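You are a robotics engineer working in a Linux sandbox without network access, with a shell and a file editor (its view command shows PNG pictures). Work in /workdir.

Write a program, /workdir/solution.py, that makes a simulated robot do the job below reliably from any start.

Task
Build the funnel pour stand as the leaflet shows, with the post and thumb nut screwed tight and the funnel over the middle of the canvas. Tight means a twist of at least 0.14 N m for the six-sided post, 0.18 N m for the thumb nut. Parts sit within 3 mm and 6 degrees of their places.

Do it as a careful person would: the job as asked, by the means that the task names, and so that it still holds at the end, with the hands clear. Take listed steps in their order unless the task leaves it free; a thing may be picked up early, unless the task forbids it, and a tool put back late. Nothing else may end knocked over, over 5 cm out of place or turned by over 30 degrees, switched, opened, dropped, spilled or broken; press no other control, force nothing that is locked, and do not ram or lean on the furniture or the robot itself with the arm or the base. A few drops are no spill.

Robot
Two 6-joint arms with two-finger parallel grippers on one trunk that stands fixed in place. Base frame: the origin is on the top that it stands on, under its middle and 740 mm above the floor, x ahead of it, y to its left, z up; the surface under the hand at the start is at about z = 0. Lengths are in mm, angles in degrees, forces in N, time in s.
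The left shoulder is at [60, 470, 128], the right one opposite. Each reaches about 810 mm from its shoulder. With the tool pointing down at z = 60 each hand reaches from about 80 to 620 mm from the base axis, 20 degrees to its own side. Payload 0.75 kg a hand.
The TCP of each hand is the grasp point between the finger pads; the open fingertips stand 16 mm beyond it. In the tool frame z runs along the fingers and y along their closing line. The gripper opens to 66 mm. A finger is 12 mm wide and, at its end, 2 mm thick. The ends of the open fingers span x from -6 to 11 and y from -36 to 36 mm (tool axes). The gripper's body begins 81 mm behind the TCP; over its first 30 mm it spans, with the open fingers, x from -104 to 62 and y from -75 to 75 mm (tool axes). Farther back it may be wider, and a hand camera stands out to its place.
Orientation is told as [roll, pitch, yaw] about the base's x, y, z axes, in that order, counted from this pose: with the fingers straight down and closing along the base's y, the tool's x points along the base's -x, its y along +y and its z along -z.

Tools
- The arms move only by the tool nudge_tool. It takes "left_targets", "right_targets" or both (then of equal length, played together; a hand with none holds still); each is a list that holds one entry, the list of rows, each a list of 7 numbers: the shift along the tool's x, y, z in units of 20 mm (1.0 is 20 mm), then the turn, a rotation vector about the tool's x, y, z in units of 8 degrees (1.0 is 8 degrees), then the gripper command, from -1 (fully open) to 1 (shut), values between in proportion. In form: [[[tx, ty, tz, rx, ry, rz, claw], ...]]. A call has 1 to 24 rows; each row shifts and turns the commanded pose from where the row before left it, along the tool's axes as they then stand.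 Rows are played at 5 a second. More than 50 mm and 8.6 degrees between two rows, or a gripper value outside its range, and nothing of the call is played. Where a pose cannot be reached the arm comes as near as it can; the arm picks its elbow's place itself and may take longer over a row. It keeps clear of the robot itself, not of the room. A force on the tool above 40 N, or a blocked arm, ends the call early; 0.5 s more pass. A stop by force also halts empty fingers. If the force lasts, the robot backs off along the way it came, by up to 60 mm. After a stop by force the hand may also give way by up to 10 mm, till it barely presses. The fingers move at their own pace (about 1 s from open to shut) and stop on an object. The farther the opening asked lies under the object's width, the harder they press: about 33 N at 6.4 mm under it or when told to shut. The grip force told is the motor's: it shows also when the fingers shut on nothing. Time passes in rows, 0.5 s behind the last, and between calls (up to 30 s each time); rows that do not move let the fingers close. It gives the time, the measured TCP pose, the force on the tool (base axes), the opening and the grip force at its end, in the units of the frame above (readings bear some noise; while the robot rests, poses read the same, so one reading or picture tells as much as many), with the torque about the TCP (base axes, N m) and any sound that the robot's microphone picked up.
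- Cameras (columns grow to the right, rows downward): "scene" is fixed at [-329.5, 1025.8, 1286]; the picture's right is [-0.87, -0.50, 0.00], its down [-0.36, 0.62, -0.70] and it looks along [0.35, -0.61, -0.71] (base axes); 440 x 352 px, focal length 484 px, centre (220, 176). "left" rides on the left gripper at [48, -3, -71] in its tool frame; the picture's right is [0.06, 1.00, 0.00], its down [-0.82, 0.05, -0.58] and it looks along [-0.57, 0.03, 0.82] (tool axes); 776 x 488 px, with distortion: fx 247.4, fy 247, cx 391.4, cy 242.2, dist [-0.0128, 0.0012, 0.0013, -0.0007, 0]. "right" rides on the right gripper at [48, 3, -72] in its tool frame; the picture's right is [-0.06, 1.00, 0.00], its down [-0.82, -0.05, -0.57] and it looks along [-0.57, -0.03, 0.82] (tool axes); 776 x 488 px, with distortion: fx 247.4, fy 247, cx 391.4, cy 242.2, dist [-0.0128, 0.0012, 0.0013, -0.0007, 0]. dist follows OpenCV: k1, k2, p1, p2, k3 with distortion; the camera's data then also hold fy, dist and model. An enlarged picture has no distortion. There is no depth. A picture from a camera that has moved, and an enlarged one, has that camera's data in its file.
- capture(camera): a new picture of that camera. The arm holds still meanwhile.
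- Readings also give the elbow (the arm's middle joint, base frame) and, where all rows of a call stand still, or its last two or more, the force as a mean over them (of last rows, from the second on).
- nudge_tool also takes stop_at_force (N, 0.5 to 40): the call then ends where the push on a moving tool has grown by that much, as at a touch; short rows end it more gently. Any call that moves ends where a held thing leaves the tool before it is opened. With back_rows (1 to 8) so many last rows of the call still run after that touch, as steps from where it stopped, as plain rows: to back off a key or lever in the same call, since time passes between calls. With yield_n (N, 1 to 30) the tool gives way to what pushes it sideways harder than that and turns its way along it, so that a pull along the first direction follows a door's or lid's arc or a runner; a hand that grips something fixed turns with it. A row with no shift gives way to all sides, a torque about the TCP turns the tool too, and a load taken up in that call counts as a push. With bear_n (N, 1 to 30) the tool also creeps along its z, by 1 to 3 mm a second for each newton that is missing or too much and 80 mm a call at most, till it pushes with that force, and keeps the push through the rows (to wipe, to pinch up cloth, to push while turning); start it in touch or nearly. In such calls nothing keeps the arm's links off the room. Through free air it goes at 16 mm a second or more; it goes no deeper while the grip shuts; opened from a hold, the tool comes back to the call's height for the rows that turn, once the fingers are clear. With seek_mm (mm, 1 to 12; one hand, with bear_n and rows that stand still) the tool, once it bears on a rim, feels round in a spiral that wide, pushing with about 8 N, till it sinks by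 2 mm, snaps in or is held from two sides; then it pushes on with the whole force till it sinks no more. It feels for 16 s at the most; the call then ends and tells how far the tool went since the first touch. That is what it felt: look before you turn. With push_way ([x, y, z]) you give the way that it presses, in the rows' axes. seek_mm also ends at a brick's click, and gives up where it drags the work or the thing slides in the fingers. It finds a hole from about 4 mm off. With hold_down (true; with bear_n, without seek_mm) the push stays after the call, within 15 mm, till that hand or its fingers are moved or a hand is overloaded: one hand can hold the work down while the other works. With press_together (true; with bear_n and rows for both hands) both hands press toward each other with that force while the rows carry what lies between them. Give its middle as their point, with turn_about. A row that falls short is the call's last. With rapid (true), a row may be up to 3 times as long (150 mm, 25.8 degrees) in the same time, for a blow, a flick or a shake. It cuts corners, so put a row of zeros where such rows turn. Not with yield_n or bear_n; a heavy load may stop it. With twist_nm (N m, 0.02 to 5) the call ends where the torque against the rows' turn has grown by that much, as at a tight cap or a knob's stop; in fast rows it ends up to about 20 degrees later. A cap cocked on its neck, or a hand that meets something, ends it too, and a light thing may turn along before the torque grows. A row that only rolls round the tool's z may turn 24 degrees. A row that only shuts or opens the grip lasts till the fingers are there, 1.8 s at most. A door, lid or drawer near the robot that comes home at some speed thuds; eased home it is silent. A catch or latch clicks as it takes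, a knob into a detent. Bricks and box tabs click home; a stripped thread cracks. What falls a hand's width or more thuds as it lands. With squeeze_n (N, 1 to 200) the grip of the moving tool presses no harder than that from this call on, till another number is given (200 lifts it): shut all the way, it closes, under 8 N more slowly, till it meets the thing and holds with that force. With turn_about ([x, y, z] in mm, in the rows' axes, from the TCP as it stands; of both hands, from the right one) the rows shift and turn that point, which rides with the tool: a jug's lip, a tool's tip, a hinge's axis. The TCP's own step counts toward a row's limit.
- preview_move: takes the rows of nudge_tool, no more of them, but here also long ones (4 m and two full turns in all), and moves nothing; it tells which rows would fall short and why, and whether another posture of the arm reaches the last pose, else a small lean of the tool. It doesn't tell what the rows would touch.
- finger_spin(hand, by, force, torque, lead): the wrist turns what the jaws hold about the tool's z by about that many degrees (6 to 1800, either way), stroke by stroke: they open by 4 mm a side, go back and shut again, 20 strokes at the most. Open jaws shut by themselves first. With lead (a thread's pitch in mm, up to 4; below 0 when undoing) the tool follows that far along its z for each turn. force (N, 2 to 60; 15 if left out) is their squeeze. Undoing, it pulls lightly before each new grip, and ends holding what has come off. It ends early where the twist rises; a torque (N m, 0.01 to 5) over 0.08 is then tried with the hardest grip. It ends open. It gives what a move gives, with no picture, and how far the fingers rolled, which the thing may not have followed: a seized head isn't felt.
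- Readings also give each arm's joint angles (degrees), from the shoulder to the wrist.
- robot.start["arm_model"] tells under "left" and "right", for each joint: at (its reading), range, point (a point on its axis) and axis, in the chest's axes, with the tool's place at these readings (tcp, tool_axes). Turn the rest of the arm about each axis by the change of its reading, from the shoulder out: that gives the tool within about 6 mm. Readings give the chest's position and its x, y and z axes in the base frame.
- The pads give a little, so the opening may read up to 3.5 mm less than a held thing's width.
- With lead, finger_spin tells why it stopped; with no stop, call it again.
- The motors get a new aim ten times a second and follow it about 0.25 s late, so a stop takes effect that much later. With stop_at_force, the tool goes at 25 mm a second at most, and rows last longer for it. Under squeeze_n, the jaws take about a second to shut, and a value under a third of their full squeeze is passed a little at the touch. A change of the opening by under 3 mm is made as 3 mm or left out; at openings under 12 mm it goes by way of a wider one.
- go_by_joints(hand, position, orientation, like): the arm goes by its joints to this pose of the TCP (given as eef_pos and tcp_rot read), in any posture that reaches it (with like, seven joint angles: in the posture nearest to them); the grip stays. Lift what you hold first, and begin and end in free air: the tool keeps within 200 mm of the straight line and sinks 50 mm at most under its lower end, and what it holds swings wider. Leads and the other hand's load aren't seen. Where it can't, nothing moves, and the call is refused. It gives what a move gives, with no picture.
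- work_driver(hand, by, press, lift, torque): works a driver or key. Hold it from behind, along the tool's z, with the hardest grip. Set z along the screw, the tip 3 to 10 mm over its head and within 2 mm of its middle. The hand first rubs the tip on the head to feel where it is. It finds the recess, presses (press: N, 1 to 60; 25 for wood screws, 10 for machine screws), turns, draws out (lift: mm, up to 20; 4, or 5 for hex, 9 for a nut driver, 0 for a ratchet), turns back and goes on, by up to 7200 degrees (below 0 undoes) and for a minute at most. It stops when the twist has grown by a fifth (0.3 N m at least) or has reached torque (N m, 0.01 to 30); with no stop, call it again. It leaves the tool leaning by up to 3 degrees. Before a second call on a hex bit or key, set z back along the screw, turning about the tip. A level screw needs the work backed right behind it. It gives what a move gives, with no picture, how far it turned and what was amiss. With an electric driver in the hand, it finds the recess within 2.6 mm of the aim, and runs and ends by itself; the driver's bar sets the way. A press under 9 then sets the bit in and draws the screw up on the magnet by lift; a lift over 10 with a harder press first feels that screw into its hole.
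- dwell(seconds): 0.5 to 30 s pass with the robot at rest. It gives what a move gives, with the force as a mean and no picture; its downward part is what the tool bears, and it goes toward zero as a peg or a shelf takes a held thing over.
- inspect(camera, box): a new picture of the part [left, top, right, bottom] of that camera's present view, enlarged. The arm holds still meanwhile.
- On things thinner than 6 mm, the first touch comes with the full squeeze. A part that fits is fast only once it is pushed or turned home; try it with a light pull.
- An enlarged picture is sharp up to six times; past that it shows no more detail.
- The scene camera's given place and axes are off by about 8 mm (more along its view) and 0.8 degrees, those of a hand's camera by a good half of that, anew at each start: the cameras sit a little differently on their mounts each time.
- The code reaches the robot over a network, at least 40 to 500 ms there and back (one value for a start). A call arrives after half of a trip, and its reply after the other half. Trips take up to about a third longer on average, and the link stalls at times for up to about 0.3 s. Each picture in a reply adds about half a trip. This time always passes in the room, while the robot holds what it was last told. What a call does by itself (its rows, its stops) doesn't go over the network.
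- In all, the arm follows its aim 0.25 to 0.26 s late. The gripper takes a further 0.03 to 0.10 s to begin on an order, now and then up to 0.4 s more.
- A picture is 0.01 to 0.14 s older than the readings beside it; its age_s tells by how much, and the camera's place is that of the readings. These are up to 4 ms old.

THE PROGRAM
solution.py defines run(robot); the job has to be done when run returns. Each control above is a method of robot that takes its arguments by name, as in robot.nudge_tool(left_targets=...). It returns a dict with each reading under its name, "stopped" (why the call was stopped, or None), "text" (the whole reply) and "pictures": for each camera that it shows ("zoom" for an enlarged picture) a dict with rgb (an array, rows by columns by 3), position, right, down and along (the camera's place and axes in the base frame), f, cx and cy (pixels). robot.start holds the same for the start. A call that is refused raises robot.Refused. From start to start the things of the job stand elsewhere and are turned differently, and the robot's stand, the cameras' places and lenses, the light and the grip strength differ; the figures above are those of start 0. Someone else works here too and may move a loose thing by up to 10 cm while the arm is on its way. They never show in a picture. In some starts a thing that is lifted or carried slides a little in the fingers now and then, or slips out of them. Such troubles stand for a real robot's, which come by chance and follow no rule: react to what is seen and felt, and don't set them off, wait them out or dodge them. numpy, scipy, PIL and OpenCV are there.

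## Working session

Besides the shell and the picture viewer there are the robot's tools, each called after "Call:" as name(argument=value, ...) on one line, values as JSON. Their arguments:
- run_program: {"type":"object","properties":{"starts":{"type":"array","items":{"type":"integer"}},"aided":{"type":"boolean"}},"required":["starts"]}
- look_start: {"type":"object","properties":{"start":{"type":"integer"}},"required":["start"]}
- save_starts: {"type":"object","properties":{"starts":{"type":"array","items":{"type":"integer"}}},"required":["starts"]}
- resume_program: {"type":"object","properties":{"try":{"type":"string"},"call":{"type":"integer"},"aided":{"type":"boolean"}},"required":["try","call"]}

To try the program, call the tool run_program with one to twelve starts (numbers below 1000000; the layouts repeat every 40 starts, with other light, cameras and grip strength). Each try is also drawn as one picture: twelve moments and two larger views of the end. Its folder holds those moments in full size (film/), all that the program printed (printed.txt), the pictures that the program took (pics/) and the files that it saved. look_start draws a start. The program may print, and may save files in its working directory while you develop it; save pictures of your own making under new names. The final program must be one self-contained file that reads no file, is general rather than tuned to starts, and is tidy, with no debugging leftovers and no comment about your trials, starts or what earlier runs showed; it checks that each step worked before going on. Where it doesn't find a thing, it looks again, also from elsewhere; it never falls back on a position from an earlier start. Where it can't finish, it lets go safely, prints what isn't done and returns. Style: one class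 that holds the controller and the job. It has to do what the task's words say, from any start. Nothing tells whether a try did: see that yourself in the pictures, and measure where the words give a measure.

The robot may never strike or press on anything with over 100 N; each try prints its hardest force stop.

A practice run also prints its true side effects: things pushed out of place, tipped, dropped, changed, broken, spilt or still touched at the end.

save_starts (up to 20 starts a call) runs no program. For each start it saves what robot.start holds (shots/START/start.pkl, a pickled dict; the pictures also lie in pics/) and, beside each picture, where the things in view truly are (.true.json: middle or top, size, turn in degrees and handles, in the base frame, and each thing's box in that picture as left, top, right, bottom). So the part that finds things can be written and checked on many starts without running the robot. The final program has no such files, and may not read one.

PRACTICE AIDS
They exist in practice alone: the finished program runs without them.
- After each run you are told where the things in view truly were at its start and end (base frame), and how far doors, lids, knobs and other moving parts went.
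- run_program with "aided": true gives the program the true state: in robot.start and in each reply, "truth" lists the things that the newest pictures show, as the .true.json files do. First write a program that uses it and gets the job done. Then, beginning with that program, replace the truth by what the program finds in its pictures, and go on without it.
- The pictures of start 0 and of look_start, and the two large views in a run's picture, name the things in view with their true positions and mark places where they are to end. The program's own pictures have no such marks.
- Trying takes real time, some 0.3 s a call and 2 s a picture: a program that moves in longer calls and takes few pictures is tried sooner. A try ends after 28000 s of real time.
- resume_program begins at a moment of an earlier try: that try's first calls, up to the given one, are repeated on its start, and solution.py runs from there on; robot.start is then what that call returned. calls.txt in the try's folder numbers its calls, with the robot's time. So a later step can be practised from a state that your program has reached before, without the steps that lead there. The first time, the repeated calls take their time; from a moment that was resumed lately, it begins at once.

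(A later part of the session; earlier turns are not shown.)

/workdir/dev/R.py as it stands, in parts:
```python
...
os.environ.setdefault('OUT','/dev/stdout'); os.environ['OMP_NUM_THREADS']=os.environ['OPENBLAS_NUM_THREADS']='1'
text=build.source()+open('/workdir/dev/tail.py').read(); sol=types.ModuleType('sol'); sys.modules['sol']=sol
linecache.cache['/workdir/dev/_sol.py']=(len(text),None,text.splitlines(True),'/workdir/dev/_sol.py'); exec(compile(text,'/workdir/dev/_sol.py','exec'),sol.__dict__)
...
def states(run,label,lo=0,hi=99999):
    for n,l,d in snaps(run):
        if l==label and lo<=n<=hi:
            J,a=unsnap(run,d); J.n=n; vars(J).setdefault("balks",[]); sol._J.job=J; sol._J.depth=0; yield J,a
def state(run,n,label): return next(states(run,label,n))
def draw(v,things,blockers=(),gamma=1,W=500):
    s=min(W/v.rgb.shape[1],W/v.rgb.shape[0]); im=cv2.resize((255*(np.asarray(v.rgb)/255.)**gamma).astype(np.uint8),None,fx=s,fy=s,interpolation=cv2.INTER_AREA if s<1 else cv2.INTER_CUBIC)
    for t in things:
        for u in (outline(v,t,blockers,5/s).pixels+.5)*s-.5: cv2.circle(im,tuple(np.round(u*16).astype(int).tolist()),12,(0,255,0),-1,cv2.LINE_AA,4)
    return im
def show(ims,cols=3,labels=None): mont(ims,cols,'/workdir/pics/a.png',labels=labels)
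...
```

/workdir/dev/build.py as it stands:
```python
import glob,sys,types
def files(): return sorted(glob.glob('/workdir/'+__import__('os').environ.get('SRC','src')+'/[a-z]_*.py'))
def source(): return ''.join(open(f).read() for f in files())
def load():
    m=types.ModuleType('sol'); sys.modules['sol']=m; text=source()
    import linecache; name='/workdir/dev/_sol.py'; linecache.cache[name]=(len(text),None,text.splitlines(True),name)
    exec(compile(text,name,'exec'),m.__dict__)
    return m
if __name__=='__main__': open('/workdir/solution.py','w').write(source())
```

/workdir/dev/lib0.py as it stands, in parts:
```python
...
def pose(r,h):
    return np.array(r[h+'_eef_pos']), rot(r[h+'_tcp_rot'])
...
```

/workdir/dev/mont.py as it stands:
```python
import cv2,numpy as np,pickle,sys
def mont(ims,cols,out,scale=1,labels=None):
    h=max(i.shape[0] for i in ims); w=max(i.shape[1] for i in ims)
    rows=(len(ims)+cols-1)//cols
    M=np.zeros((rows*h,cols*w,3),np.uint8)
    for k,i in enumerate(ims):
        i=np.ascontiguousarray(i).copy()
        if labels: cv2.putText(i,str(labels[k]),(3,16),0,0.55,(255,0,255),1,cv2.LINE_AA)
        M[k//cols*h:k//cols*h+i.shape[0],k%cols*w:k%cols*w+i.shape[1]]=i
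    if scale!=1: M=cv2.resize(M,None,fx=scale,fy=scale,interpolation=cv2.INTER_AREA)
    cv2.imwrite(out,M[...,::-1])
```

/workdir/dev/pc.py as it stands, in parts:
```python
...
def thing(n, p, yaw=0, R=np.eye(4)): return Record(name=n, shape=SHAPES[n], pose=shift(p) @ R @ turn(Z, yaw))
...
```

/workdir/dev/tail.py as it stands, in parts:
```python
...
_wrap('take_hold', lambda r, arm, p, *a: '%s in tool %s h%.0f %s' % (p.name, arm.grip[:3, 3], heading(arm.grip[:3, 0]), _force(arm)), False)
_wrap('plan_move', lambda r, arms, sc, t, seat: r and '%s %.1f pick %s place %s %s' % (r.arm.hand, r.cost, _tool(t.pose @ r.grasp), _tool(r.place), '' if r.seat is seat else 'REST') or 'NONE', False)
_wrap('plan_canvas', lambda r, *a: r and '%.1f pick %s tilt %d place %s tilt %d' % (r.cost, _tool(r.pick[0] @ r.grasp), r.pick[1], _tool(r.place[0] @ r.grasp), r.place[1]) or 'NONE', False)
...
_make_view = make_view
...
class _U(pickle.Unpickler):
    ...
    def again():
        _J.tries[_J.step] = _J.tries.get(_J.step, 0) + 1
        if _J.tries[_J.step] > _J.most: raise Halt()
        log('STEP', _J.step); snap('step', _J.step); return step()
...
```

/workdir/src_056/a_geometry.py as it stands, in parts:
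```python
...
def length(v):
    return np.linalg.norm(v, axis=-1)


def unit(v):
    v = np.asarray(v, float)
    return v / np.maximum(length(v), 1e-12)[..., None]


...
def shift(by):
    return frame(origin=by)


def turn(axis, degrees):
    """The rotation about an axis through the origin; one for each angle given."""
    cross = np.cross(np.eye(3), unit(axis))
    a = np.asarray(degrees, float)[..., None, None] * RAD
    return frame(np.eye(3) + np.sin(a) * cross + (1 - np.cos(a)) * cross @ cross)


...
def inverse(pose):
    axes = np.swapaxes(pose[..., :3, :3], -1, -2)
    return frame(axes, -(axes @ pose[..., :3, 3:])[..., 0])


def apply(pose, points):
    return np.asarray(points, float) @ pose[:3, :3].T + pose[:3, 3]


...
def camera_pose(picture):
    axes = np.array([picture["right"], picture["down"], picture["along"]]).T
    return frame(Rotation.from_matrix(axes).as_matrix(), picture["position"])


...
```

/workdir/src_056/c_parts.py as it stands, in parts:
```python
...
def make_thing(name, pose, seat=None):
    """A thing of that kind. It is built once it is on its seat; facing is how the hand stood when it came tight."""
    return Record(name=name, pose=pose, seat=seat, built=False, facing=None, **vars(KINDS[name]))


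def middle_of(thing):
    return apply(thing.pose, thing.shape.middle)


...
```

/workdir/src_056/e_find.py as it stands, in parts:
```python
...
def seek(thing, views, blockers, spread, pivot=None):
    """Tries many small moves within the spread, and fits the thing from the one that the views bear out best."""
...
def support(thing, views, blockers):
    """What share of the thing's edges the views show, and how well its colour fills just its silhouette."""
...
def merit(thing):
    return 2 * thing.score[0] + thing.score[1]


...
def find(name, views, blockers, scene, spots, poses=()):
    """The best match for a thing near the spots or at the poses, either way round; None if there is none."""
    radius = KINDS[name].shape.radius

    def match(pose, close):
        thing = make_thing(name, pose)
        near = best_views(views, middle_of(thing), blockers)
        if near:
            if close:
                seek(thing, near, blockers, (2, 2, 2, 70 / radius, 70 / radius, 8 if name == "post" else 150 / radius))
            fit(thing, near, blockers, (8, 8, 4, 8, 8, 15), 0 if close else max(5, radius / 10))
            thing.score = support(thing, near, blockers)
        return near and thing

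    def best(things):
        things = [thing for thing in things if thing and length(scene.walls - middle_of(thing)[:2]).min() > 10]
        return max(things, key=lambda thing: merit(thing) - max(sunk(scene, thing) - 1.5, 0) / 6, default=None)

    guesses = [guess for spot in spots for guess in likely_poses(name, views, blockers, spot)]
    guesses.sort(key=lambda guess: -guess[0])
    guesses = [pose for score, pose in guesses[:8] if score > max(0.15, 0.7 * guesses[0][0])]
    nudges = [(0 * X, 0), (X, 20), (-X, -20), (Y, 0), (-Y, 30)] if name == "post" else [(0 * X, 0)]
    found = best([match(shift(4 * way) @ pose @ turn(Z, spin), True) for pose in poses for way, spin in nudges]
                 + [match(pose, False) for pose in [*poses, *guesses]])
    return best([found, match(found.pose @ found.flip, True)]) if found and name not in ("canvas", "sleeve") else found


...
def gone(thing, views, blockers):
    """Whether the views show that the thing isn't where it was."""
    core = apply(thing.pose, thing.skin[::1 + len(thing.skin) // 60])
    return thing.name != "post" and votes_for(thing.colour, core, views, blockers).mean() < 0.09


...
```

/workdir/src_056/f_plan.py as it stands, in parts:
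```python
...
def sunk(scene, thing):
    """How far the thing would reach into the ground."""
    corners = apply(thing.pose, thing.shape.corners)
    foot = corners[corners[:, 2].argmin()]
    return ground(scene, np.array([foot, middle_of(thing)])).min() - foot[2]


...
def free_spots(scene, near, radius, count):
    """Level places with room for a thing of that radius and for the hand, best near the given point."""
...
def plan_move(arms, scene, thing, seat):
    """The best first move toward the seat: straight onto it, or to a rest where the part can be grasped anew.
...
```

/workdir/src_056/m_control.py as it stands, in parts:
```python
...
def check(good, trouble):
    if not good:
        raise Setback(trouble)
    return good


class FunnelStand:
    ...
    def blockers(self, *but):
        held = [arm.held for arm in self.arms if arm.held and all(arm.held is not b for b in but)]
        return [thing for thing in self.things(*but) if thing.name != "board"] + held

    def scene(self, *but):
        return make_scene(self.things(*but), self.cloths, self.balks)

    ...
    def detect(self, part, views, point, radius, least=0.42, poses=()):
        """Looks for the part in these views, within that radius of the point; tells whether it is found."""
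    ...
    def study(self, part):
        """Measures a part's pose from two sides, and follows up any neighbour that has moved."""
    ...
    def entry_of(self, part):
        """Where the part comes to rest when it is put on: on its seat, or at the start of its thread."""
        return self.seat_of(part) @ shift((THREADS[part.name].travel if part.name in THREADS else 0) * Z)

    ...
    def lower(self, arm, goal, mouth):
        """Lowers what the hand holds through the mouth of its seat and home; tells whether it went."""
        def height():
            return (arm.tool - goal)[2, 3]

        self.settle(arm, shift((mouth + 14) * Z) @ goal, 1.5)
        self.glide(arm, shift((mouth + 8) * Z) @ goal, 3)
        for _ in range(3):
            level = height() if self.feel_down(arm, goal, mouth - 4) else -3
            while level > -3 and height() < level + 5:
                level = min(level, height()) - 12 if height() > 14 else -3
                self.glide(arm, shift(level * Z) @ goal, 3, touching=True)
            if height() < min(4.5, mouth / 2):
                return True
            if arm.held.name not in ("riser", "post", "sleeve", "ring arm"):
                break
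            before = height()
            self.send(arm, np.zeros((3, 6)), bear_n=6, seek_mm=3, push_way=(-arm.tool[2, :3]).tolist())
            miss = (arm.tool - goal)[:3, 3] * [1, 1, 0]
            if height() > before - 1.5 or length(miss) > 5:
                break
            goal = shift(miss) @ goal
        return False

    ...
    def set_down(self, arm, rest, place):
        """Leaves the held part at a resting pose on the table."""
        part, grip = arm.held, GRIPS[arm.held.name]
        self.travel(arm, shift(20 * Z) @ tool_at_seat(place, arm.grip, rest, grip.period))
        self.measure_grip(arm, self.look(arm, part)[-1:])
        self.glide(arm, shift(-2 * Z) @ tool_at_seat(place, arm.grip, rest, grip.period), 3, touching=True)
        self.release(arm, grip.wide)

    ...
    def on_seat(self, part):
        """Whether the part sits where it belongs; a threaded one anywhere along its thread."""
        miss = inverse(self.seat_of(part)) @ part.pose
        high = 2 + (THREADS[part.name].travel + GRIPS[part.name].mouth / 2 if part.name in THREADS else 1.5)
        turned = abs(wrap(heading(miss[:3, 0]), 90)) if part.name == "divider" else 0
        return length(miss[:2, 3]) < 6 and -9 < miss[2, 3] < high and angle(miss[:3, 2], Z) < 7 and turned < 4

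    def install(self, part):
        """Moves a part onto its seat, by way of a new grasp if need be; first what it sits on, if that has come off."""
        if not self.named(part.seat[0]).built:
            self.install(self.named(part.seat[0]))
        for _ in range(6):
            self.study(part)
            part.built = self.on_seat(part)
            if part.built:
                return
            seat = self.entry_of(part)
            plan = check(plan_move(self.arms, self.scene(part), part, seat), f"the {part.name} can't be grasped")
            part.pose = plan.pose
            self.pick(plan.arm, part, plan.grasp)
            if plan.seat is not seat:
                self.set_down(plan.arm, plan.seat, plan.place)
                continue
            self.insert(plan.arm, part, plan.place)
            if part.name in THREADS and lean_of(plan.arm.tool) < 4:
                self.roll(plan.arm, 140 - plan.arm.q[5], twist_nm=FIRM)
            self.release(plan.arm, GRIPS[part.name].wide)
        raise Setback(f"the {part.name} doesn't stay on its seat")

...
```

```bash
cd /workdir; grep -n "^def " src/f_plan.py; sed -n '/^GRIPS/,/^def plan_canvas/p' src/f_plan.py
```

```text
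18:def make_scene(things, cloths, balks):
33:def ground(scene, points):
42:def sunk(scene, thing):
49:def hand_distance(points, tool, gap):
59:def clearance(scene, tool, gap):
67:def crowding(scene, gap, *tools, wanted=9):
79:def strain(arm, *tools):
86:def lean_of(tools):
90:def cheapest(costs, extra):
102:def within_reach(arm, tool, spare=6):
112:def widest_gap(scene, tool, gap):
123:def route(arm, scene, goal):
156:def sight(arm, point, yaw, lean, distance):
162:def plan_sight(arm, scene, blockers, marks, distance, eyes):
180:def plan_transfer(arm, scene, thing, seat, mouth):
211:def best_plan(plans):
215:def free_spots(scene, near, radius, count):
230:def rests_at(thing, spot, arm, tilts):
236:def plan_move(arms, scene, thing, seat):
266:def plan_put_aside(arm, scene):
280:def tool_at_seat(tool, grip, seat, period):
288:def canvas_stances(pose, grasp, props, tilt, laying=False):
300:def riser_tops(seat):
304:def props_under(scene, canvas):
311:def plan_canvas(arm, scene, pose, props, seat):
338:def plan_shove(arms, scene, tools, move, gap, costs=0):
345:def pan_strain(left, right, poses):
356:def plan_pan_place(left, right, pan, things, yaw):
379:def plan_drag(arms, scene, pan, goal):
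391:def standing_out(pose, goal):
396:def plan_push(arms, scene, side, start, beyond):
406:def plan_ring_turn(arms, scene, pose, height, move):
413:def plan_knob_pinch(arm, scene, pose, way):
```

```bash
cd /workdir; sed -n 1,122p src/f_plan.py | sed -n '1,100p'; sed -n 178,287p src/f_plan.py; grep -n "GRIPS" -A32 src/c_parts.py | head -70; grep -n "sleeve" src/*.py | cut -c1-170
```

```text
# ---------------------------------------------------------------- room to move

# The gripper's body as boxes in the tool's frame; the robot's trunk and shoulders as points in the base frame.
BODY = np.array([[(-20, 20), (-75, 75), (-107, -81)], [(-32, 32), (-75, 75), (-109, -104)],
                 [(-35, 20), (-22, 22), (-140, -95)], [(-110, -35), (-22, 22), (-148, -103)],
                 [(40, 66), (-20, 20), (-104, -71)], [(-35, 35), (-35, 35), (-235, -140)]], float)
BODY_POINTS = np.vstack([grid(*(np.linspace(*ends, 4) for ends in box)).reshape(-1, 3) for box in BODY])
FINGER_PLANES = np.unique(ConvexHull(FINGER.corners).equations.round(5), axis=0)
ROBOT = np.vstack([skin_points(rod(radius, 0, height), 12) + (x, y, 0) for x, y, radius, height in
                   ((0, 0, 58, 110), (-25, 0, 40, 260), (60, 470, 105, 190), (60, -470, 105, 190))])
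BACK = shift(-45 * Z)
PINCH = 12
SIDES = turn(Z, steps(0, 270, 90)) @ shift([(75, 0, 0), (50, 0, 0)] * 2)


def make_scene(things, cloths, balks):
    """What the hand has to keep clear of: the things that lie flat as a ground, all else as points.

    The walls are where no part can lie; the balks are tool poses at which something went wrong.
    """
    def skins(things):
        return [apply(thing.pose, thing.skin[thing.skin[:, 2] > FLOOR + 1] if thing.name == "pan" else thing.skin)
                for thing in things]

    flats = [thing for thing in things if thing.name in ("board", "pan")]
    walls = np.vstack([ROBOT, *skins(thing for thing in things if thing.name == "leaflet")])
    points = np.vstack([cloths, walls, *skins(thing for thing in things if thing.name not in ("board", "leaflet"))])
    return Record(flats=flats, walls=walls[:, :2], points=points, tree=cKDTree(points), balks=balks)


def ground(scene, points):
    """The height of the table, the board or the pan's floor under each point."""
    height = np.zeros(len(points))
    for flat in scene.flats:
        over = (abs(apply(inverse(flat.pose), points)) < flat.shape.corners.max(0) + 2)[:, :2].all(1)
        height = np.maximum(height, over * min(flat.shape.corners[:, 2].max(), FLOOR))
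    return height


def sunk(scene, thing):
    """How far the thing would reach into the ground."""
    corners = apply(thing.pose, thing.shape.corners)
    foot = corners[corners[:, 2].argmin()]
    return ground(scene, np.array([foot, middle_of(thing)])).min() - foot[2]


def hand_distance(points, tool, gap):
    """How near the hand comes to the points, up to 25 mm."""
    points = apply(inverse(tool), points)
    points = points[(abs(points - (-22, 0, -110)) < (113, 100, 152)).all(1)]
    body = points[points[:, 2] < -46]
    body = (abs(body[:, None] - BODY.mean(2)) - np.ptp(BODY, axis=2) / 2).max(2).min(initial=25)
    points[:, 1] = abs(points[:, 1]) - gap / 2
    return min(body, (points @ FINGER_PLANES[:, :3].T + FINGER_PLANES[:, 3]).max(1).min(initial=25))


def clearance(scene, tool, gap):
    """How near the hand comes to the things around it, and to the ground."""
    finger = FINGER.corners + gap / 2 * Y
    corners = apply(tool, np.vstack([finger, finger * [1, -1, 1], BODY_POINTS]))
    corners = corners[corners[:, 2] < 40]
    return hand_distance(scene.points, tool, gap), (corners[:, 2] - ground(scene, corners)).min(initial=25)


def crowding(scene, gap, *tools, wanted=9):
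    """The cost of too little room around the hand in any of these poses, and of a balk; infinite if it would touch."""
    cost = 0
    for tool in tools:
        beside, below = clearance(scene, tool, gap)
        if min(beside, below) < 1.2:
            return np.inf
        cost = max(cost, (3 * max(1 - beside / wanted, 0)) ** 2 + max(3 - below, 0) ** 2)
    misses = [twist_of(inverse(balk) @ tools[0]) for balk in scene.balks]
    return cost + sum(4 * max(1 - length(miss[3:]) / 40, 0) for miss in misses if length(miss[:3]) < 70)


def strain(arm, *tools):
    """The cost of coming near the arm's limits in any of these poses; infinite out of reach."""
    joints = joints_for(arm, np.array(np.broadcast_arrays(*tools)))
    spare = np.where(np.ptp(joints, axis=0).max(-1) < 90, leeway(arm, joints).min(0), -1)
    return np.where(spare > 2, (np.maximum(18 - spare, 0) / 6) ** 2, np.inf)


def lean_of(tools):
    return angle(tools[..., :3, 2], -Z)


def cheapest(costs, extra):
    """The index at which the costs plus an extra cost, dearer to reckon, are least, and that sum."""
    best, least = None, np.inf
    for index in zip(*np.unravel_index(np.argsort(costs, axis=None), costs.shape)):
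        if costs[index] >= least:
            break
        total = costs[index] + extra(*index)
        if total < least:
            best, least = index, total
    return best, least



def plan_transfer(arm, scene, thing, seat, mouth):
    """The best grasp for moving a part onto a seat, and the tool's pose there; None if the arm can't."""
    grip = GRIPS[thing.name]
    picks, own = thing.pose @ grip.grasps, apply(thing.pose, thing.skin)
    costs = grip.costs + strain(arm, picks, picks @ BACK, shift(50 * Z) @ picks) + (lean_of(picks) / 40) ** 2
    usable = (costs < np.inf) & (lean_of(picks) < 80) & (abs(picks[:, 2, 1]) < 0.75)
    grasps, picks = grip.grasps[usable], picks[usable]
    places = seat @ turn(Z, np.arange(0, 360, grip.period or 15)) @ grasps[:, None]
    hovers = shift((grip.hover if mouth else 18) * Z) @ places
    costs = (costs[usable, None] + strain(arm, places, hovers, places @ shift(-25 * Z))
             + (lean_of(places) / 35) ** 2 + (np.maximum(lean_of(places) - 55, 0) / 6) ** 2 * (mouth > 0))
    roll = joints_for(arm, places)[..., 5]
    costs += ((roll + 120) / 100) ** 2 if thing.name in THREADS and mouth else (roll / 200) ** 2

    @cache
    def taking(k):
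        if hand_distance(own, picks[k], grip.wide) < 2:
            return np.inf
        return (crowding(scene, grip.wide, picks[k], picks[k] @ shift(-20 * Z))
                + crowding(scene, OPEN, picks[k] @ BACK) / 2)

    @cache
    def placing(*numbers):
        tool = np.reshape(numbers, (4, 4))
        above = shift(mouth / 2 * Z) @ tool, shift(mouth * Z) @ tool
        return crowding(scene, grip.wide, tool, tool @ shift(-25 * Z), *above, wanted=6)

    best, cost = cheapest(costs, lambda k, n: taking(k) + (taking(k) < np.inf and placing(*places[k, n].round(3).flat)))
    return best and Record(arm=arm, pose=thing.pose, grasp=grasps[best[0]], place=places[best], seat=seat, cost=cost)


def best_plan(plans):
    return min(filter(None, plans), key=lambda plan: plan.cost, default=None)


def free_spots(scene, near, radius, count):
    """Level places with room for a thing of that radius and for the hand, best near the given point."""
    spots = grid(steps(140, 470, 15), steps(-450, 450, 15), [0]).reshape(-1, 3)
    levels = np.array([ground(scene, spots + (radius + 5) * way) for way in turn(Z, steps(0, 315, 45))[:, :3, 0]])
    spots[:, 2] = levels[0]
    room = cKDTree(scene.points[:, :2]).query(spots[:, :2])[0] - radius
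    costs = length(spots - near) / 100 + (np.maximum(70 - room, 0) / 20) ** 2
    costs[(np.ptp(levels, axis=0) > 0) | (levels[0] >= FLOOR) | (room < 12)] = np.inf
    chosen = []
    while len(chosen) < count and costs.min() < np.inf:
        chosen.append(spots[costs.argmin()])
        costs[length(spots - chosen[-1]) < 70] = np.inf
    return chosen


def rests_at(thing, spot, arm, tilts):
    """Poses at these tilts in which a part can be left at the spot; if it lies, with its top toward the arm."""
    return [shift(spot) @ resting(thing.shape, turn(Z, heading(arm.shoulder - spot) + yaw) @ turn(Y, tilt))
            for tilt in tilts for yaw in ((0, -70, 70) if tilt else (0,))]


def plan_move(arms, scene, thing, seat):
    """The best first move toward the seat: straight onto it, or to a rest where the part can be grasped anew.

    An overturned part that can't be righted where it lies is first brought to a free spot.
    """
    def transfer(arms, pose, goal, mouth):
        twins = [pose] + [pose @ turn_about(thing.shape.middle, X, 180)] * (thing.name == "sleeve")
        return best_plan(plan_transfer(arm, scene, make_thing(thing.name, twin), goal, mouth)
                         for arm in arms for twin in twins)

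    def moves_to(spot, tilts):
        arm = min(arms, key=lambda arm: length(arm.shoulder - spot))
        return filter(None, (transfer([arm], thing.pose, rest, 0) for rest in rests_at(thing, spot, arm, tilts)))

    grip, tilt = GRIPS[thing.name], angle(thing.pose[:3, 2], Z)
    best = transfer(arms, thing.pose, seat, grip.mouth)
    if best and best.cost < 12:
        return best
    spots = free_spots(scene, middle_of(thing), thing.shape.radius, 5)
    for spot in spots:
        for first in moves_to(spot, grip.rests):
            then = transfer(arms, first.seat, seat, grip.mouth)
            if then:
                first.cost += then.cost + 3
                best = best_plan([best, first])
        if best and best.cost < 18:
            break
    return best or tilt > 100 and best_plan(move for spot in spots[1:] for move in moves_to(spot, [tilt]))


def plan_put_aside(arm, scene):
    """A resting pose near by for the part that the arm holds, and the tool's pose there; None if there is none."""
    part, grip = arm.held, GRIPS[arm.held.name]
    for spot in free_spots(scene, middle_of(part), part.shape.radius, 8):
        rests = turn_about(spot, Z, steps(0, 330, 30))[:, None] @ rests_at(part, spot, arm, grip.rests)
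        rests = (rests[:, :, None] @ turn(Z, steps(0, 330, 30))).reshape(-1, 4, 4)
        places = rests @ inverse(arm.grip)
        best, _ = cheapest(strain(arm, places, places @ BACK) + (lean_of(places) / 20) ** 2,
                           lambda k: crowding(scene, grip.wide, shift(3 * Z) @ places[k], places[k] @ BACK))
        if best:
            return rests[best], places[best]
    return None


def tool_at_seat(tool, grip, seat, period):
    """The pose, turned least from the tool's, at which a part held with that grip sits on the seat."""
    tool = swing((tool @ grip)[:3, 2], seat[:3, 2]) @ tool
    if period:
        tool = turn(seat[:3, 2], -wrap(heading((inverse(seat) @ tool @ grip)[:3, 0]), period)) @ tool
    return shift(seat[:3, 3] - (tool @ grip)[:3, 3]) @ tool


102:GRIPS = {
103-    "riser": make_grip(24.5, 200, [17], [7, 10, 12], 12, (0, 94)),
104-    "post": make_grip(21, 200, [62], [13], 9, (0, 90), flats=60),
105-    "sleeve": make_grip(20, 20, [32, 22], [4, 9, 12], 83, (0, 90)),
106-    "ring arm": make_grip(24, 200, [12], [9], 33, (0,), 360),
107-    "nut": make_grip(28.5, 200, [10, 7], [9, 12], 5, (0, 90)),
108-    "funnel": make_grip(55.5, 20, [62], [6, 10], 25, (68, 90), nose=25),
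109-    "divider": make_grip(14, 200, [36], [8, 12], 21, (0,), 90),
110-}
111-THREADS = {"post": Record(travel=5.3, pitch=1.25, flats=60, stroke=240),
112-           "nut": Record(travel=8, pitch=1.25, flats=45, stroke=225)}
src/c_parts.py:65:    "sleeve": make_kind(tube(5.3, 10, 0, 50), "black", (0, 72, 90), 10),
src/c_parts.py:105:    "sleeve": make_grip(20, 20, [32, 22], [4, 9, 12], 83, (0, 90)),
src/e_find.py:221:    return best([found, match(found.pose @ found.flip, True)]) if found and name not in ("canvas", "sleeve") else found
src/e_find.py:235:    if thing.name in ("riser", "sleeve", "nut", "funnel"):
src/f_plan.py:242:        twins = [pose] + [pose @ turn_about(thing.shape.middle, X, 180)] * (thing.name == "sleeve")
src/m_control.py:7:PARTS = ["canvas", "funnel", "ring arm", "divider", "nut", "sleeve"] + 4 * ["riser"]
src/m_control.py:11:         "sleeve": ("post", 151 * Z, shift(-83 * Z)),
src/m_control.py:456:            if arm.held.name not in ("riser", "post", "sleeve", "ring arm"):
src/m_control.py:848:                ("the sleeve", lambda: self.install(part("sleeve"))),
```

```bash
cd /workdir/dev; cat > t60.py <<'E'
from R import *
run='057_start370'
J,(a,k)=state(run,480,'detect')
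part,views=a[:2]; print(J.n,part.name,middle_of(part),a[2:],len(views))
J0=J
bl=J.blockers(part)
import copy
for dy in range(-30,31,5):
    t=make_thing('sleeve',part.pose.copy())
    t.pose=shift([426,-131+dy+20,9])@turn(Z,90)@turn(Y,90)
    seek(t,views,bl,(2,2,2,3,3,6)); s=support(t,views,bl)
    print(dy,middle_of(t),np.round(s,2), sunk(J.scene(),t))
ims=[draw(v,[part],bl) for v in views]
J.detect(*a,**k)
ims+=[draw(v,[part],bl) for v in views]
print(middle_of(part))
show(ims,4)
E
python t60.py
```

```text
486 sleeve [ 428.1 -108.4   10.4] (array([ 428.1, -108.4,   10.4]), 25) 4
-30 [ 426.9 -116.6   11. ] [0.3 0.3] 5.156646176058031
-25 [ 427.3 -112.2   11.3] [0.4 0.3] -1.0594016563112767
-20 [ 427.7 -106.6   11.3] [0.4 0.4] -1.0420648105606372
-15 [ 428.  -102.7   11.1] [0.5 0.4] -0.9638791824556776
-10 [428.3 -97.6  11.1] [0.4 0.5] -0.9541153247503189
-5 [429.1 -87.   10.9] [0.8 0.7] -0.6872128215200508
0 [429. -87.  11.] [0.8 0.7] -0.8200568974854292
5 [429.1 -87.   10.8] [0.8 0.7] -0.5904846247609257
10 [429.8 -76.9  11. ] [0.5 0.6] -0.973931274321183
15 [430.2 -71.7  11. ] [0.5 0.6] -0.9992841172447484
20 [430.4 -67.2  11. ] [0.5 0.5] -0.9745344469743475
25 [430.7 -62.8  11.2] [0.4 0.5] -1.0509598296569376
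30 [431.1 -56.2  11.2] [0.4 0.4] -1.0558174745706754
   find sleeve [ 426.  -131.    11.2] t90 h-5 0.45/0.41 
[ 427.7 -106.1   11.1]
```

View /workdir/pics/a.png

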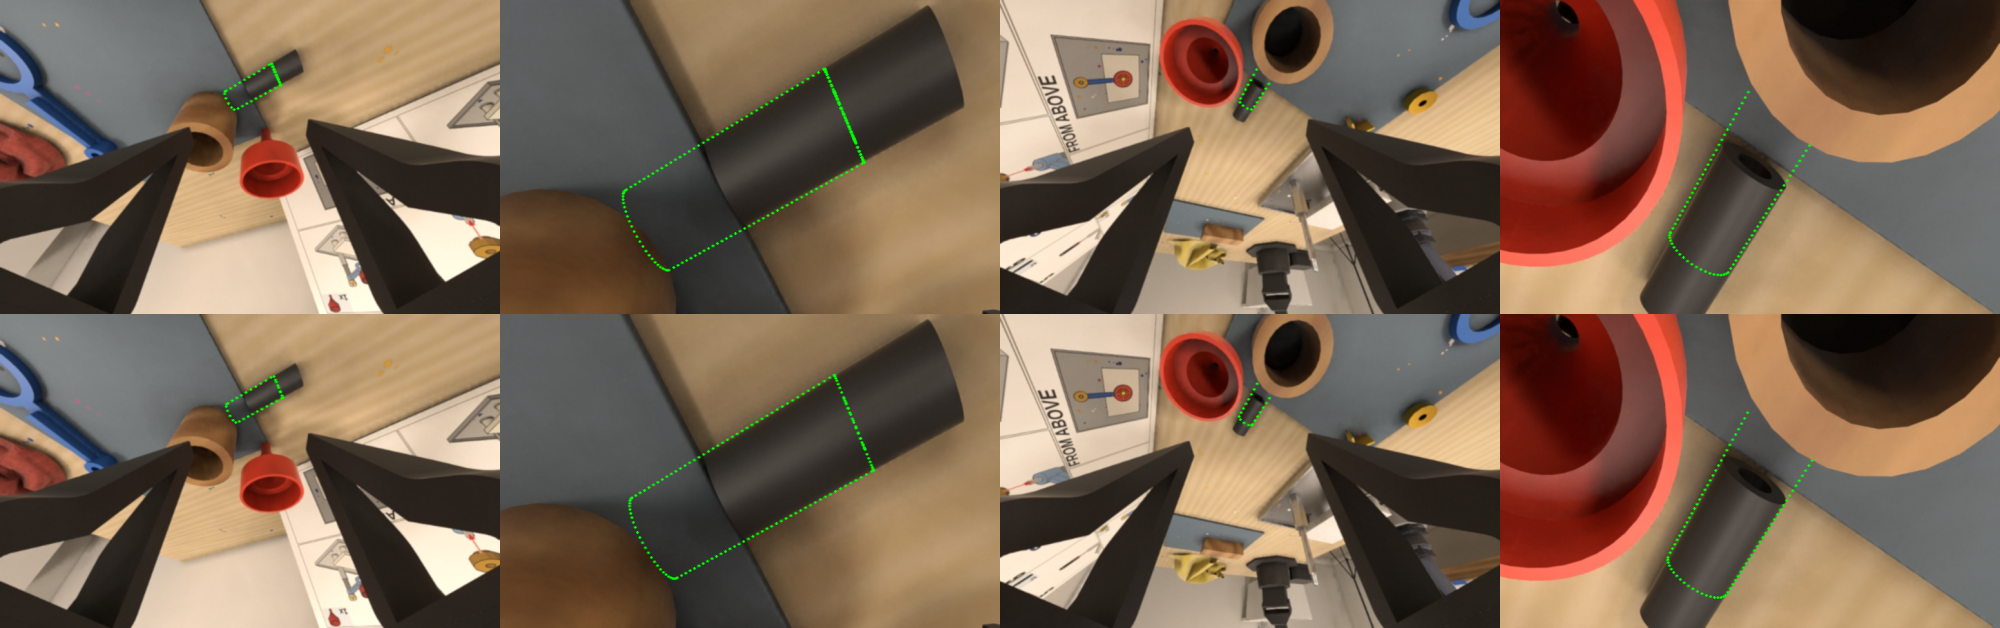

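```bash
cd /workdir; cat runs/056_start398/pics/706_zoom.json; echo; cat runs/056_start398/pics/705_right.json; echo; sed -n '/^def make_view/,/^def project/p;/^def in_sight/,/^def outline/p;/^def outline/,/^def profiles/p;/^def likeness/,/^$/p' src/d_vision.py; grep -n "^COLOURS" -A14 src/*.py; sed -n '/^def read_pose/,/^$/p' src/*.py; grep -h "lower True" runs/0[4-5]*/out.txt | sed 's/.*miss \[//; s/\].*//' | awk '{print $3}' | sort -n | head -12 | tr '\n' ' '
```

```text
{"position": [299.7, -110.0, 162.4], "right": [0.9973, -0.0722, 0.0087], "down": [-0.0588, -0.7292, 0.6818], "along": [-0.0428, -0.6805, -0.7315], "f": 1212.6, "cx": 342.4, "cy": 778.5, "age_s": 0.045}
{"position": [299.7, -110.0, 162.4], "right": [0.9973, -0.0722, 0.0087], "down": [-0.0588, -0.7291, 0.6818], "along": [-0.0429, -0.6805, -0.7315], "f": 247.4, "cx": 391.4, "cy": 242.2, "fy": 247.0, "dist": [-0.0128, 0.0012, 0.0013, -0.0007, 0], "model": "radial", "age_s": 0.031}
def make_view(picture, arm, reading):
    """A hand camera's picture, with the joint angles and the opening it was taken at."""
    told = camera_pose(picture) @ inverse(arm.told_mount)
    told[:3, 3] = reading[arm.hand + "_eef_pos"]
    view = viewpoint(arm, told_joints(arm, told), reading[arm.hand + "_finger_gap"], camera_lens(picture))
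    view.rgb = cv2.GaussianBlur(picture["rgb"], (0, 0), 0.7)
    return view


def place_view(view):
    view.tool = true_tool(view.arm, view.q)
    view.pose = view.tool @ view.arm.mount
    view.eye = view.pose[:3, 3]


def project(view, points):
def in_sight(view, points, blockers=()):
    """Which points are in the picture and hidden neither by the fingers nor by the blockers."""
    pixels = project(view, points)
    seen = (pixels > 3).all(-1) & (pixels < view.size - 4).all(-1)
    for thing in [*finger_things(view.tool, view.gap), *blockers]:
        into = inverse(thing.pose)
        seen[seen] = ~hides(thing.shape, apply(into, view.eye), apply(into, points[seen]))
    return seen


def log_colour(rgb):
    """Red and blue against green, and brightness, all as logarithms."""
    red, green, blue = np.moveaxis(np.log(rgb + 8), -1, 0)
    return np.stack([red - green, blue - green, np.maximum(np.maximum(red, green), blue)], -1)


def likeness(view, rgb, colour):
def likeness(view, rgb, colour):
    """How well colours from this view fit a colour class, from 0 to 1."""
    """How well colours from this view fit a colour class, from 0 to 1."""
    return colour(*np.moveaxis(log_colour(rgb) - view.arm.tint, -1, 0))
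    return colour(*np.moveaxis(log_colour(rgb) - view.arm.tint, -1, 0))



def find_tint(views):
    """A camera's colour cast, taken from the wood of the table."""
    spots = grid(steps(80, 500, 10), steps(-450, 450, 10), [0]).reshape(-1, 3)
    seen = np.vstack([log_colour(sample(view, project(view, spots[in_sight(view, spots)]))) for view in views])
    seen = seen[(seen[:, 0] < 0.3) & (seen[:, 1] > -0.5)]
    warmth = seen[:, 0] - seen[:, 1]
    return np.median(seen[abs(warmth - np.percentile(warmth, 80)) < 0.05], axis=0) - WOOD


def outline(view, thing, blockers=(), spacing=3):
def outline(view, thing, blockers=(), spacing=3):
    """The thing's edges in a view: their pixels, their outward normals, and how these move with the thing."""
    shape, eye = thing.shape, apply(inverse(thing.pose), view.eye)
    points, across, limb = visible_edges(shape, eye, spacing * length(eye - shape.middle) / view.focus[0])
    points, across = apply(thing.pose, points), across @ thing.pose[:3, :3].T
    seen = in_sight(view, points, [b for b in blockers if b is not thing])
    points, across, limb = points[seen], across[seen], limb[seen]
    slopes = pixel_slopes(view, points)
    normals = unit(dot(slopes, np.cross(across, points - view.eye)[:, None]))[:, ::-1] * [1, -1]
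    normals *= np.sign(dot(normals, dot(slopes, across[:, None])))[:, None]
    pull = np.einsum("ni,nij->nj", normals, slopes)
    return Record(pixels=project(view, points), normals=normals, limb=limb, points=points,
                  wrench=np.c_[pull, np.cross(points, pull)])


def profiles(view, line, offsets):
src/c_parts.py:7:COLOURS = {
src/c_parts.py-8-    "slate": lambda red, blue, light: ramp(blue - red, -0.2, 0.15),
src/c_parts.py-9-    "grey": lambda red, blue, light: band(blue - red, -0.22, -0.08, 0.1, 0.17) * ramp(light, 4.2, 4.5),
src/c_parts.py-10-    "white": lambda red, blue, light: band(blue - red, -0.22, -0.08, 0.07, 0.19) * ramp(light, 4.3, 4.8),
src/c_parts.py-11-    "steel": lambda red, blue, light: band(blue - red, -0.28, -0.12, 0.4, 0.6),
src/c_parts.py-12-    "black": lambda red, blue, light: ramp(light, 4.55, 4.15) * ramp(abs(blue - red), 0.5, 0.3),
src/c_parts.py-13-    "blue": lambda red, blue, light: ramp(blue - red, 0.35, 0.75),
src/c_parts.py-14-    "yellow": lambda red, blue, light: ramp(red - blue * 2.5, 0.9, 1.7) * ramp(red + blue * 0.6, 0.05, -0.1),
src/c_parts.py-15-    "red": lambda red, blue, light: ramp(red, 0.3, 0.65),
src/c_parts.py-16-    "cloth": lambda red, blue, light: np.maximum(ramp(red, 0.25, 0.4), ramp(blue, -0.35, -0.5)),
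src/c_parts.py-17-}
src/c_parts.py-18-FINGER_SECTIONS = [(16.5, (-3, 8), (0, 2.5)), (-44, (-27, 29), (3, 26)), (-81, (-22, 27), (5, 26))]
src/c_parts.py-19-FINGER = hull([(x, y, z) for z, xs, ys in FINGER_SECTIONS for x in xs for y in ys])
src/c_parts.py-20-FINGERS = [(side, hull(FINGER.corners * [1, side, 1])) for side in (1, -1)]
src/c_parts.py-21-OPEN = 66
def read_pose(reply, hand):
    axes = Rotation.from_euler("xyz", reply[hand + "_tcp_rot"], degrees=True).as_matrix()
    return frame(axes, reply[hand + "_eef_pos"]) @ DOWN

-24.5 -1.9 -1.8 -1.8 -1.7 -1.7 -1.6 -1.6 -1.5 -1.5 -1.5 -1.5 
```

```bash
cd /workdir/dev; cat > t61.py <<'E'
from R import *
import json,glob,os
D='/workdir/runs/056_start398/pics/'
def view(J,n,hand='right'):
    f=glob.glob(D+'%03d_*.json'%n)[0]; p=json.load(open(f)); p['rgb']=cv2.imread(f[:-4]+'png')[...,::-1].copy()
    arm=getattr(J,hand); told=camera_pose(p)@inverse(arm.told_mount)
    return sol._make_view(p,arm,{hand+'_eef_pos':told[:3,3],hand+'_finger_gap':66})
if __name__=='__main__':
    J,(a,k)=[s for s in states('057_start398','detect',0,60) if s[1][0][0].name=='nut'][0]
    nut=a[0]
    ns=sorted(int(os.path.basename(f).split('_')[0]) for f in glob.glob(D+'*_right.png'))
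    print(ns)
    views=[view(J,n) for n in ns[1:10]]
    print([ (v.eye-w.eye).round(1) for v,w in zip(views,a[1])][:3])
    print(J.detect(nut,views,*a[2:]), middle_of(nut))
    bl=J.blockers(nut)
    for pair in [(705,706,709,710),(726,727,730,731),(748,749,752,753),(773,774,777,778)]:
        vs=[view(J,n) for n in pair]
        # where is the zoom aimed
        A=[];b=[]
        for v in vs[1::2]:
            f=json.load(open(glob.glob(D+'%03d_*.json'%pair[vs.index(v)])[0]))
            d=v.pose[:3,:3]@unit(np.r_[(v.size/2-[f['cx'],f['cy']])/f['f'],1]); P=np.eye(3)-np.outer(d,d); A.append(P); b.append(P@v.eye)
        p=np.linalg.lstsq(np.vstack(A),np.concatenate(b),rcond=None)[0]; print('aim',p)
        nut.pose=shift(p-7*Z); J.detect(nut,vs,p,25,poses=[nut.pose])
E
python t61.py
```

```text
[0, 5, 8, 12, 15, 19, 23, 26, 30, 34, 147, 151, 309, 314, 441, 445, 450, 463, 498, 560, 565, 569, 582, 590, 594, 599, 614, 647, 651, 655, 667, 705, 709, 726, 730, 748, 752, 756, 773, 777, 782, 799, 803, 807, 811, 817, 833, 837, 841, 844, 848, 851, 855, 859, 864, 868, 878, 912, 1011, 1015, 1020, 1031, 1064, 1068, 1073, 1083]
[array([-0.2,  0.2,  0.3]), array([-0.5,  0.1,  0.1]), array([2.2, 0.4, 0.3])]
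   find nut [ 136.3 -226.8    3.6] t23 h66 0.37/0.17 
True [ 138.3 -224.7   10.5]Traceback (most recent call last):
  File "/workdir/dev/t61.py", line 22, in <module>
    f=json.load(open(glob.glob(D+'%03d_*.json'%pair[vs.index(v)])[0]))
                                                    ~~~~~~~~^^^
ValueError: The truth value of an array with more than one element is ambiguous. Use a.any() or a.all()
```

```bash
cd /workdir/dev; python - <<'E'
s=open('t61.py').read()
s=s.replace("for v in vs[1::2]:","for v,n in zip(vs[1::2],pair[1::2]):").replace("%pair[vs.index(v)]","%n")
s=s.replace("    bl=J.blockers(nut)\n","""    bl=J.blockers(nut); p0=nut.pose.copy()
    for pair in [(441,445),(560,565),(590,594),(647,651),(651,655)]:
        try: vs=[view(J,n) for n in pair]
        except IndexError: continue
        print(pair,'gone',gone(nut,vs,bl))
""")
open('t61.py','w').write(s)
E
python t61.py
```

```text
[0, 5, 8, 12, 15, 19, 23, 26, 30, 34, 147, 151, 309, 314, 441, 445, 450, 463, 498, 560, 565, 569, 582, 590, 594, 599, 614, 647, 651, 655, 667, 705, 709, 726, 730, 748, 752, 756, 773, 777, 782, 799, 803, 807, 811, 817, 833, 837, 841, 844, 848, 851, 855, 859, 864, 868, 878, 912, 1011, 1015, 1020, 1031, 1064, 1068, 1073, 1083]
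[array([-0.2,  0.2,  0.3]), array([-0.5,  0.1,  0.1]), array([2.2, 0.4, 0.3])]
   find nut [ 136.3 -226.8    3.6] t23 h66 0.37/0.17 
True [ 138.3 -224.7   10.5]
(441, 445) gone False
(560, 565) gone False
(590, 594) gone False
(647, 651) gone False
(651, 655) gone False
aim [ 302.4 -176.    22.2]
   find nut [ 277.9 -181.1   27. ] t102 h-172 0.27/0.39 
aim [ 299.2 -183.7   22.4]
   find nut [ 300.4 -172.5   13. ] t44 h-166 0.41/0.43 
aim [ 293.  -168.8   19.3]
   find nut [ 280.8 -184.8   13.5] t44 h1 0.43/0.42 
aim [ 274.7 -183.2   24.3]
   find nut [ 300.3 -186.9   22.8] t96 h33 0.35/0.27 
```

```bash
cd /workdir; python - <<'E'
def edit(f,a,b):
    s=open(f).read(); assert s.count(a)==1,(f,a,s.count(a)); open(f,'w').write(s.replace(a,b))
edit('src/e_find.py','''    def best(things):
        things = [thing for thing in things if thing and length(scene.walls - middle_of(thing)[:2]).min() > 10]
        return max(things, key=lambda thing: merit(thing) - max(sunk(scene, thing) - 1.5, 0) / 6, default=None)
''','''    def has_room(thing):
        middle, alike = middle_of(thing), [other for other in blockers if other.colour is thing.colour]
        return length(scene.walls - middle[:2]).min() > 10 and all(length(middle_of(t) - middle) > 21 for t in alike)

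    def best(things):
        things = [thing for thing in things if thing and has_room(thing)]
        return max(things, key=lambda thing: merit(thing) - max(sunk(scene, thing) - 1.5, 0) / 6, default=None)
''')
edit('src/e_find.py','''    return best([found, match(found.pose @ found.flip, True)]) if found''','''    if found and found.score[0] < 0.62 and abs(found.pose[2, 2]) < 0.5:
        found = best([found, *(match(found.pose @ shift(slide * Z), True) for slide in (-24, -16, -8, 8, 16, 24))])
    return best([found, match(found.pose @ found.flip, True)]) if found''')
edit('src/e_find.py','''    """The best match for a thing near the spots or at the poses, either way round; None if there is none."""
''','''    """The best match for a thing near the spots or at the poses, either way round; None if there is none.

    The long sides of a lying thing match anywhere along it, so a weak match is also slid along its axis.
    """
''')
edit('src/f_plan.py','def plan_move(arms, scene, thing, seat):','def plan_move(arms, scene, thing, seat, tried):')
edit('src/f_plan.py','''    An overturned part that can't be righted where it lies is first brought to a free spot.
''','''    An overturned part that can't be righted where it lies is first brought to a free spot.
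    The rests that were tried already aren't used again.
''')
edit('src/f_plan.py','''    spots = free_spots(scene, middle_of(thing), thing.shape.radius, 5)
''','''    spots = free_spots(scene, middle_of(thing), thing.shape.radius, 5 + len(tried))
    spots = [spot for spot in spots if all(length(spot - apply(rest, thing.shape.middle) * [1, 1, 0]) > 40 for rest in tried)]
''')
edit('src/m_control.py','''            if height() < min(4.5, mouth / 2):
                return True
''','''            if height() < min(4.5, mouth / 2):
                return height() > -9
''')
edit('src/m_control.py','''        """Lowers what the hand holds through the mouth of its seat and home; tells whether it went."""''','''        """Lowers what the hand holds through the mouth of its seat and home; tells if it went, and not past it."""''')
edit('src/m_control.py','''        for _ in range(6):
            self.study(part)
            part.built = self.on_seat(part)''','''        rests = []
        for _ in range(6):
            self.study(part)
            part.built = self.on_seat(part)''')
edit('src/m_control.py','''            plan = check(plan_move(self.arms, self.scene(part), part, seat), f"the {part.name} can't be grasped")
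            part.pose = plan.pose
''','''            plan = plan_move(self.arms, self.scene(part), part, seat, rests)
            part.pose = check(plan, f"the {part.name} can't be grasped").pose
''')
edit('src/m_control.py','''                self.set_down(plan.arm, plan.seat, plan.place)
                continue
''','''                self.set_down(plan.arm, plan.seat, plan.place)
                rests.append(middle_of(part))
                continue
''')
edit('src/f_plan.py','''if all(length(spot - apply(rest, thing.shape.middle) * [1, 1, 0]) > 40 for rest in tried)]''','''if all(length((spot - rest)[:2]) > 40 for rest in tried)]''')
edit('src/f_plan.py','''    The rests that were tried already aren't used again.''','''    The places that were tried as rests already aren't used again.''')
edit('dev/tail.py',"lambda r, arms, sc, t, seat: r and","lambda r, arms, sc, t, seat, *a: r and")
E
sed -n 55,75p src/c_parts.py; sed -n '/^def make_thing/,/^$/p;/^def make_kind/,/^$/p' src/*.py; cd dev; python t60.py | tail -2; python t61.py | tail -9; cat > t62.py <<'E'
from R import *
J,(a,k)=state('057_start398',164,'pick')
part=a[1]; seat=J.entry_of(part)
p=sol.plan_move(J.arms,J.scene(part),part,seat,[middle_of(part)])
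E
time python t62.py
```

```text
    "cover": make_kind(block((-110, 110), (-110, 110), (0, 35))),
    "holder": make_kind(tube(20.3, 29, 0, 56)),
    "block": make_kind(block((-50, 50), (-20, 20), (0, 35))),
    "peg": make_kind(rod(4, 0, 14, 12)),
    "riser": make_kind(lathe([(0, 14), (4.3, 14), (4.3, 0), (14, 0), (14, 4.5), (12.35, 4.5), (11.55, 30), (0, 30)]),
                       "white", (0, 21, 94, 180), 10),
    "canvas": make_kind(block((-75, 75), (-50, 50), (0, 16)), "white", period=180, levels=(4, 41)),
    "post": make_kind(joined(rod(12, 0, 68, 6),
                             lathe([(0, 68), (5, 68), (5, 137), (3.7, 137), (3.7, 151), (0, 151)], 20)),
                      "steel", (0, 90), 60, [30], [6]),
    "sleeve": make_kind(tube(5.3, 10, 0, 50), "black", (0, 72, 90), 10),
    "ring arm": make_kind(joined(tube(5.3, 12, 0, 20), moved(tube(20, 28, 0, 8), shift(105 * X)),
                                 block((10, 79), (-7, 7), (0, 8)), block((10, 71), (-4, 4), (8, 17))),
                          "blue", (0, 180)),
    "nut": make_kind(joined(tube(4.4, 14.65, 5, 15), tube(4.4, 8.5, 0, 5)), "yellow", (0, 35, 90, 180), 10),
    "funnel": make_kind(lathe([(4, 0), (6, 0), (6, 18), (19.2, 40.5), (19.2, 50), (28, 50), (28, 74),
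                               (25, 74), (25, 53), (17, 53), (17, 41), (4, 18)]),
                        "red", (0, 68, 180), 10, levels=(1, 6, 12)),
    "divider": make_kind(joined(block((-23.4, 23.4), (-1.5, 1.5), (0, 21)), block((-1.5, 1.5), (-23.4, 23.4), (0, 21)),
                                lathe([(0, 21), (4, 21), (4, 29), (7, 29), (7, 43), (0, 43)], 24)),
                         "yellow", (0, 16, 40, 115), 90, (0, 45)),
def make_kind(shape, colour=None, tilts=(0,), period=360, spins=(0,), levels=(1, 6)):
    """A kind of thing: its shape and colour, and the tilts, turns and heights at which it may rest."""
    def rest(pose, level):
        return shift((level - apply(pose, shape.corners)[:, 2].min()) * Z - apply(pose, centre) * [1, 1, 0]) @ pose

def make_thing(name, pose, seat=None):
    """A thing of that kind. It is built once it is on its seat; facing is how the hand stood when it came tight."""
    return Record(name=name, pose=pose, seat=seat, built=False, facing=None, **vars(KINDS[name]))

   find sleeve [ 427.2 -111.9   10.6] t89 h3 0.75/0.71 
[429.  -87.   10.8]
(651, 655) gone False
aim [ 302.4 -176.    22.2]
   find nut None 
aim [ 299.2 -183.7   22.4]
   find nut None 
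aim [ 293.  -168.8   19.3]
   find nut None 
aim [ 274.7 -183.2   24.3]
   find nut None 
   plan_move left 13.0 pick [426.5 364.2  27. ] lean 18>-87 place [468.8 425.1  22.5] lean 19>-77 REST (8s)
real	0m9.305s
user	0m9.140s
sys	0m0.156s
```

```bash
cd /workdir; python dev/build.py; awk 'length>120{print FILENAME": "FNR}' solution.py; python -m pyflakes solution.py 2>/dev/null; grep -n "open(\|pickle\|truth\|np.load\|imwrite" solution.py; diff solution_056.py solution.py; cp solution.py solution_058.py; rm -rf src_058; cp -r src src_058
```

```text
837c837,840
<     """The best match for a thing near the spots or at the poses, either way round; None if there is none."""
---
>     """The best match for a thing near the spots or at the poses, either way round; None if there is none.
> 
>     The long sides of a lying thing match anywhere along it, so a weak match is also slid along its axis.
>     """
849a853,856
>     def has_room(thing):
>         middle, alike = middle_of(thing), [other for other in blockers if other.colour is thing.colour]
>         return length(scene.walls - middle[:2]).min() > 10 and all(length(middle_of(t) - middle) > 21 for t in alike)
> 
851c858
<         things = [thing for thing in things if thing and length(scene.walls - middle_of(thing)[:2]).min() > 10]
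---
>         things = [thing for thing in things if thing and has_room(thing)]
859a867,868
>     if found and found.score[0] < 0.62 and abs(found.pose[2, 2]) < 0.5:
>         found = best([found, *(match(found.pose @ shift(slide * Z), True) for slide in (-24, -16, -8, 8, 16, 24))])
1129c1138
< def plan_move(arms, scene, thing, seat):
---
> def plan_move(arms, scene, thing, seat, tried):
1132a1142
>     The places that were tried as rests already aren't used again.
1147c1157,1158
<     spots = free_spots(scene, middle_of(thing), thing.shape.radius, 5)
---
>     spots = free_spots(scene, middle_of(thing), thing.shape.radius, 5 + len(tried))
>     spots = [spot for spot in spots if all(length((spot - rest)[:2]) > 40 for rest in tried)]
1753c1764
<         """Lowers what the hand holds through the mouth of its seat and home; tells whether it went."""
---
>         """Lowers what the hand holds through the mouth of its seat and home; tells if it went, and not past it."""
1765c1776
<                 return True
---
>                 return height() > -9
1904a1916
>         rests = []
1911,1912c1923,1924
<             plan = check(plan_move(self.arms, self.scene(part), part, seat), f"the {part.name} can't be grasped")
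<             part.pose = plan.pose
---
>             plan = plan_move(self.arms, self.scene(part), part, seat, rests)
>             part.pose = check(plan, f"the {part.name} can't be grasped").pose
1915a1928
>                 rests.append(middle_of(part))
```

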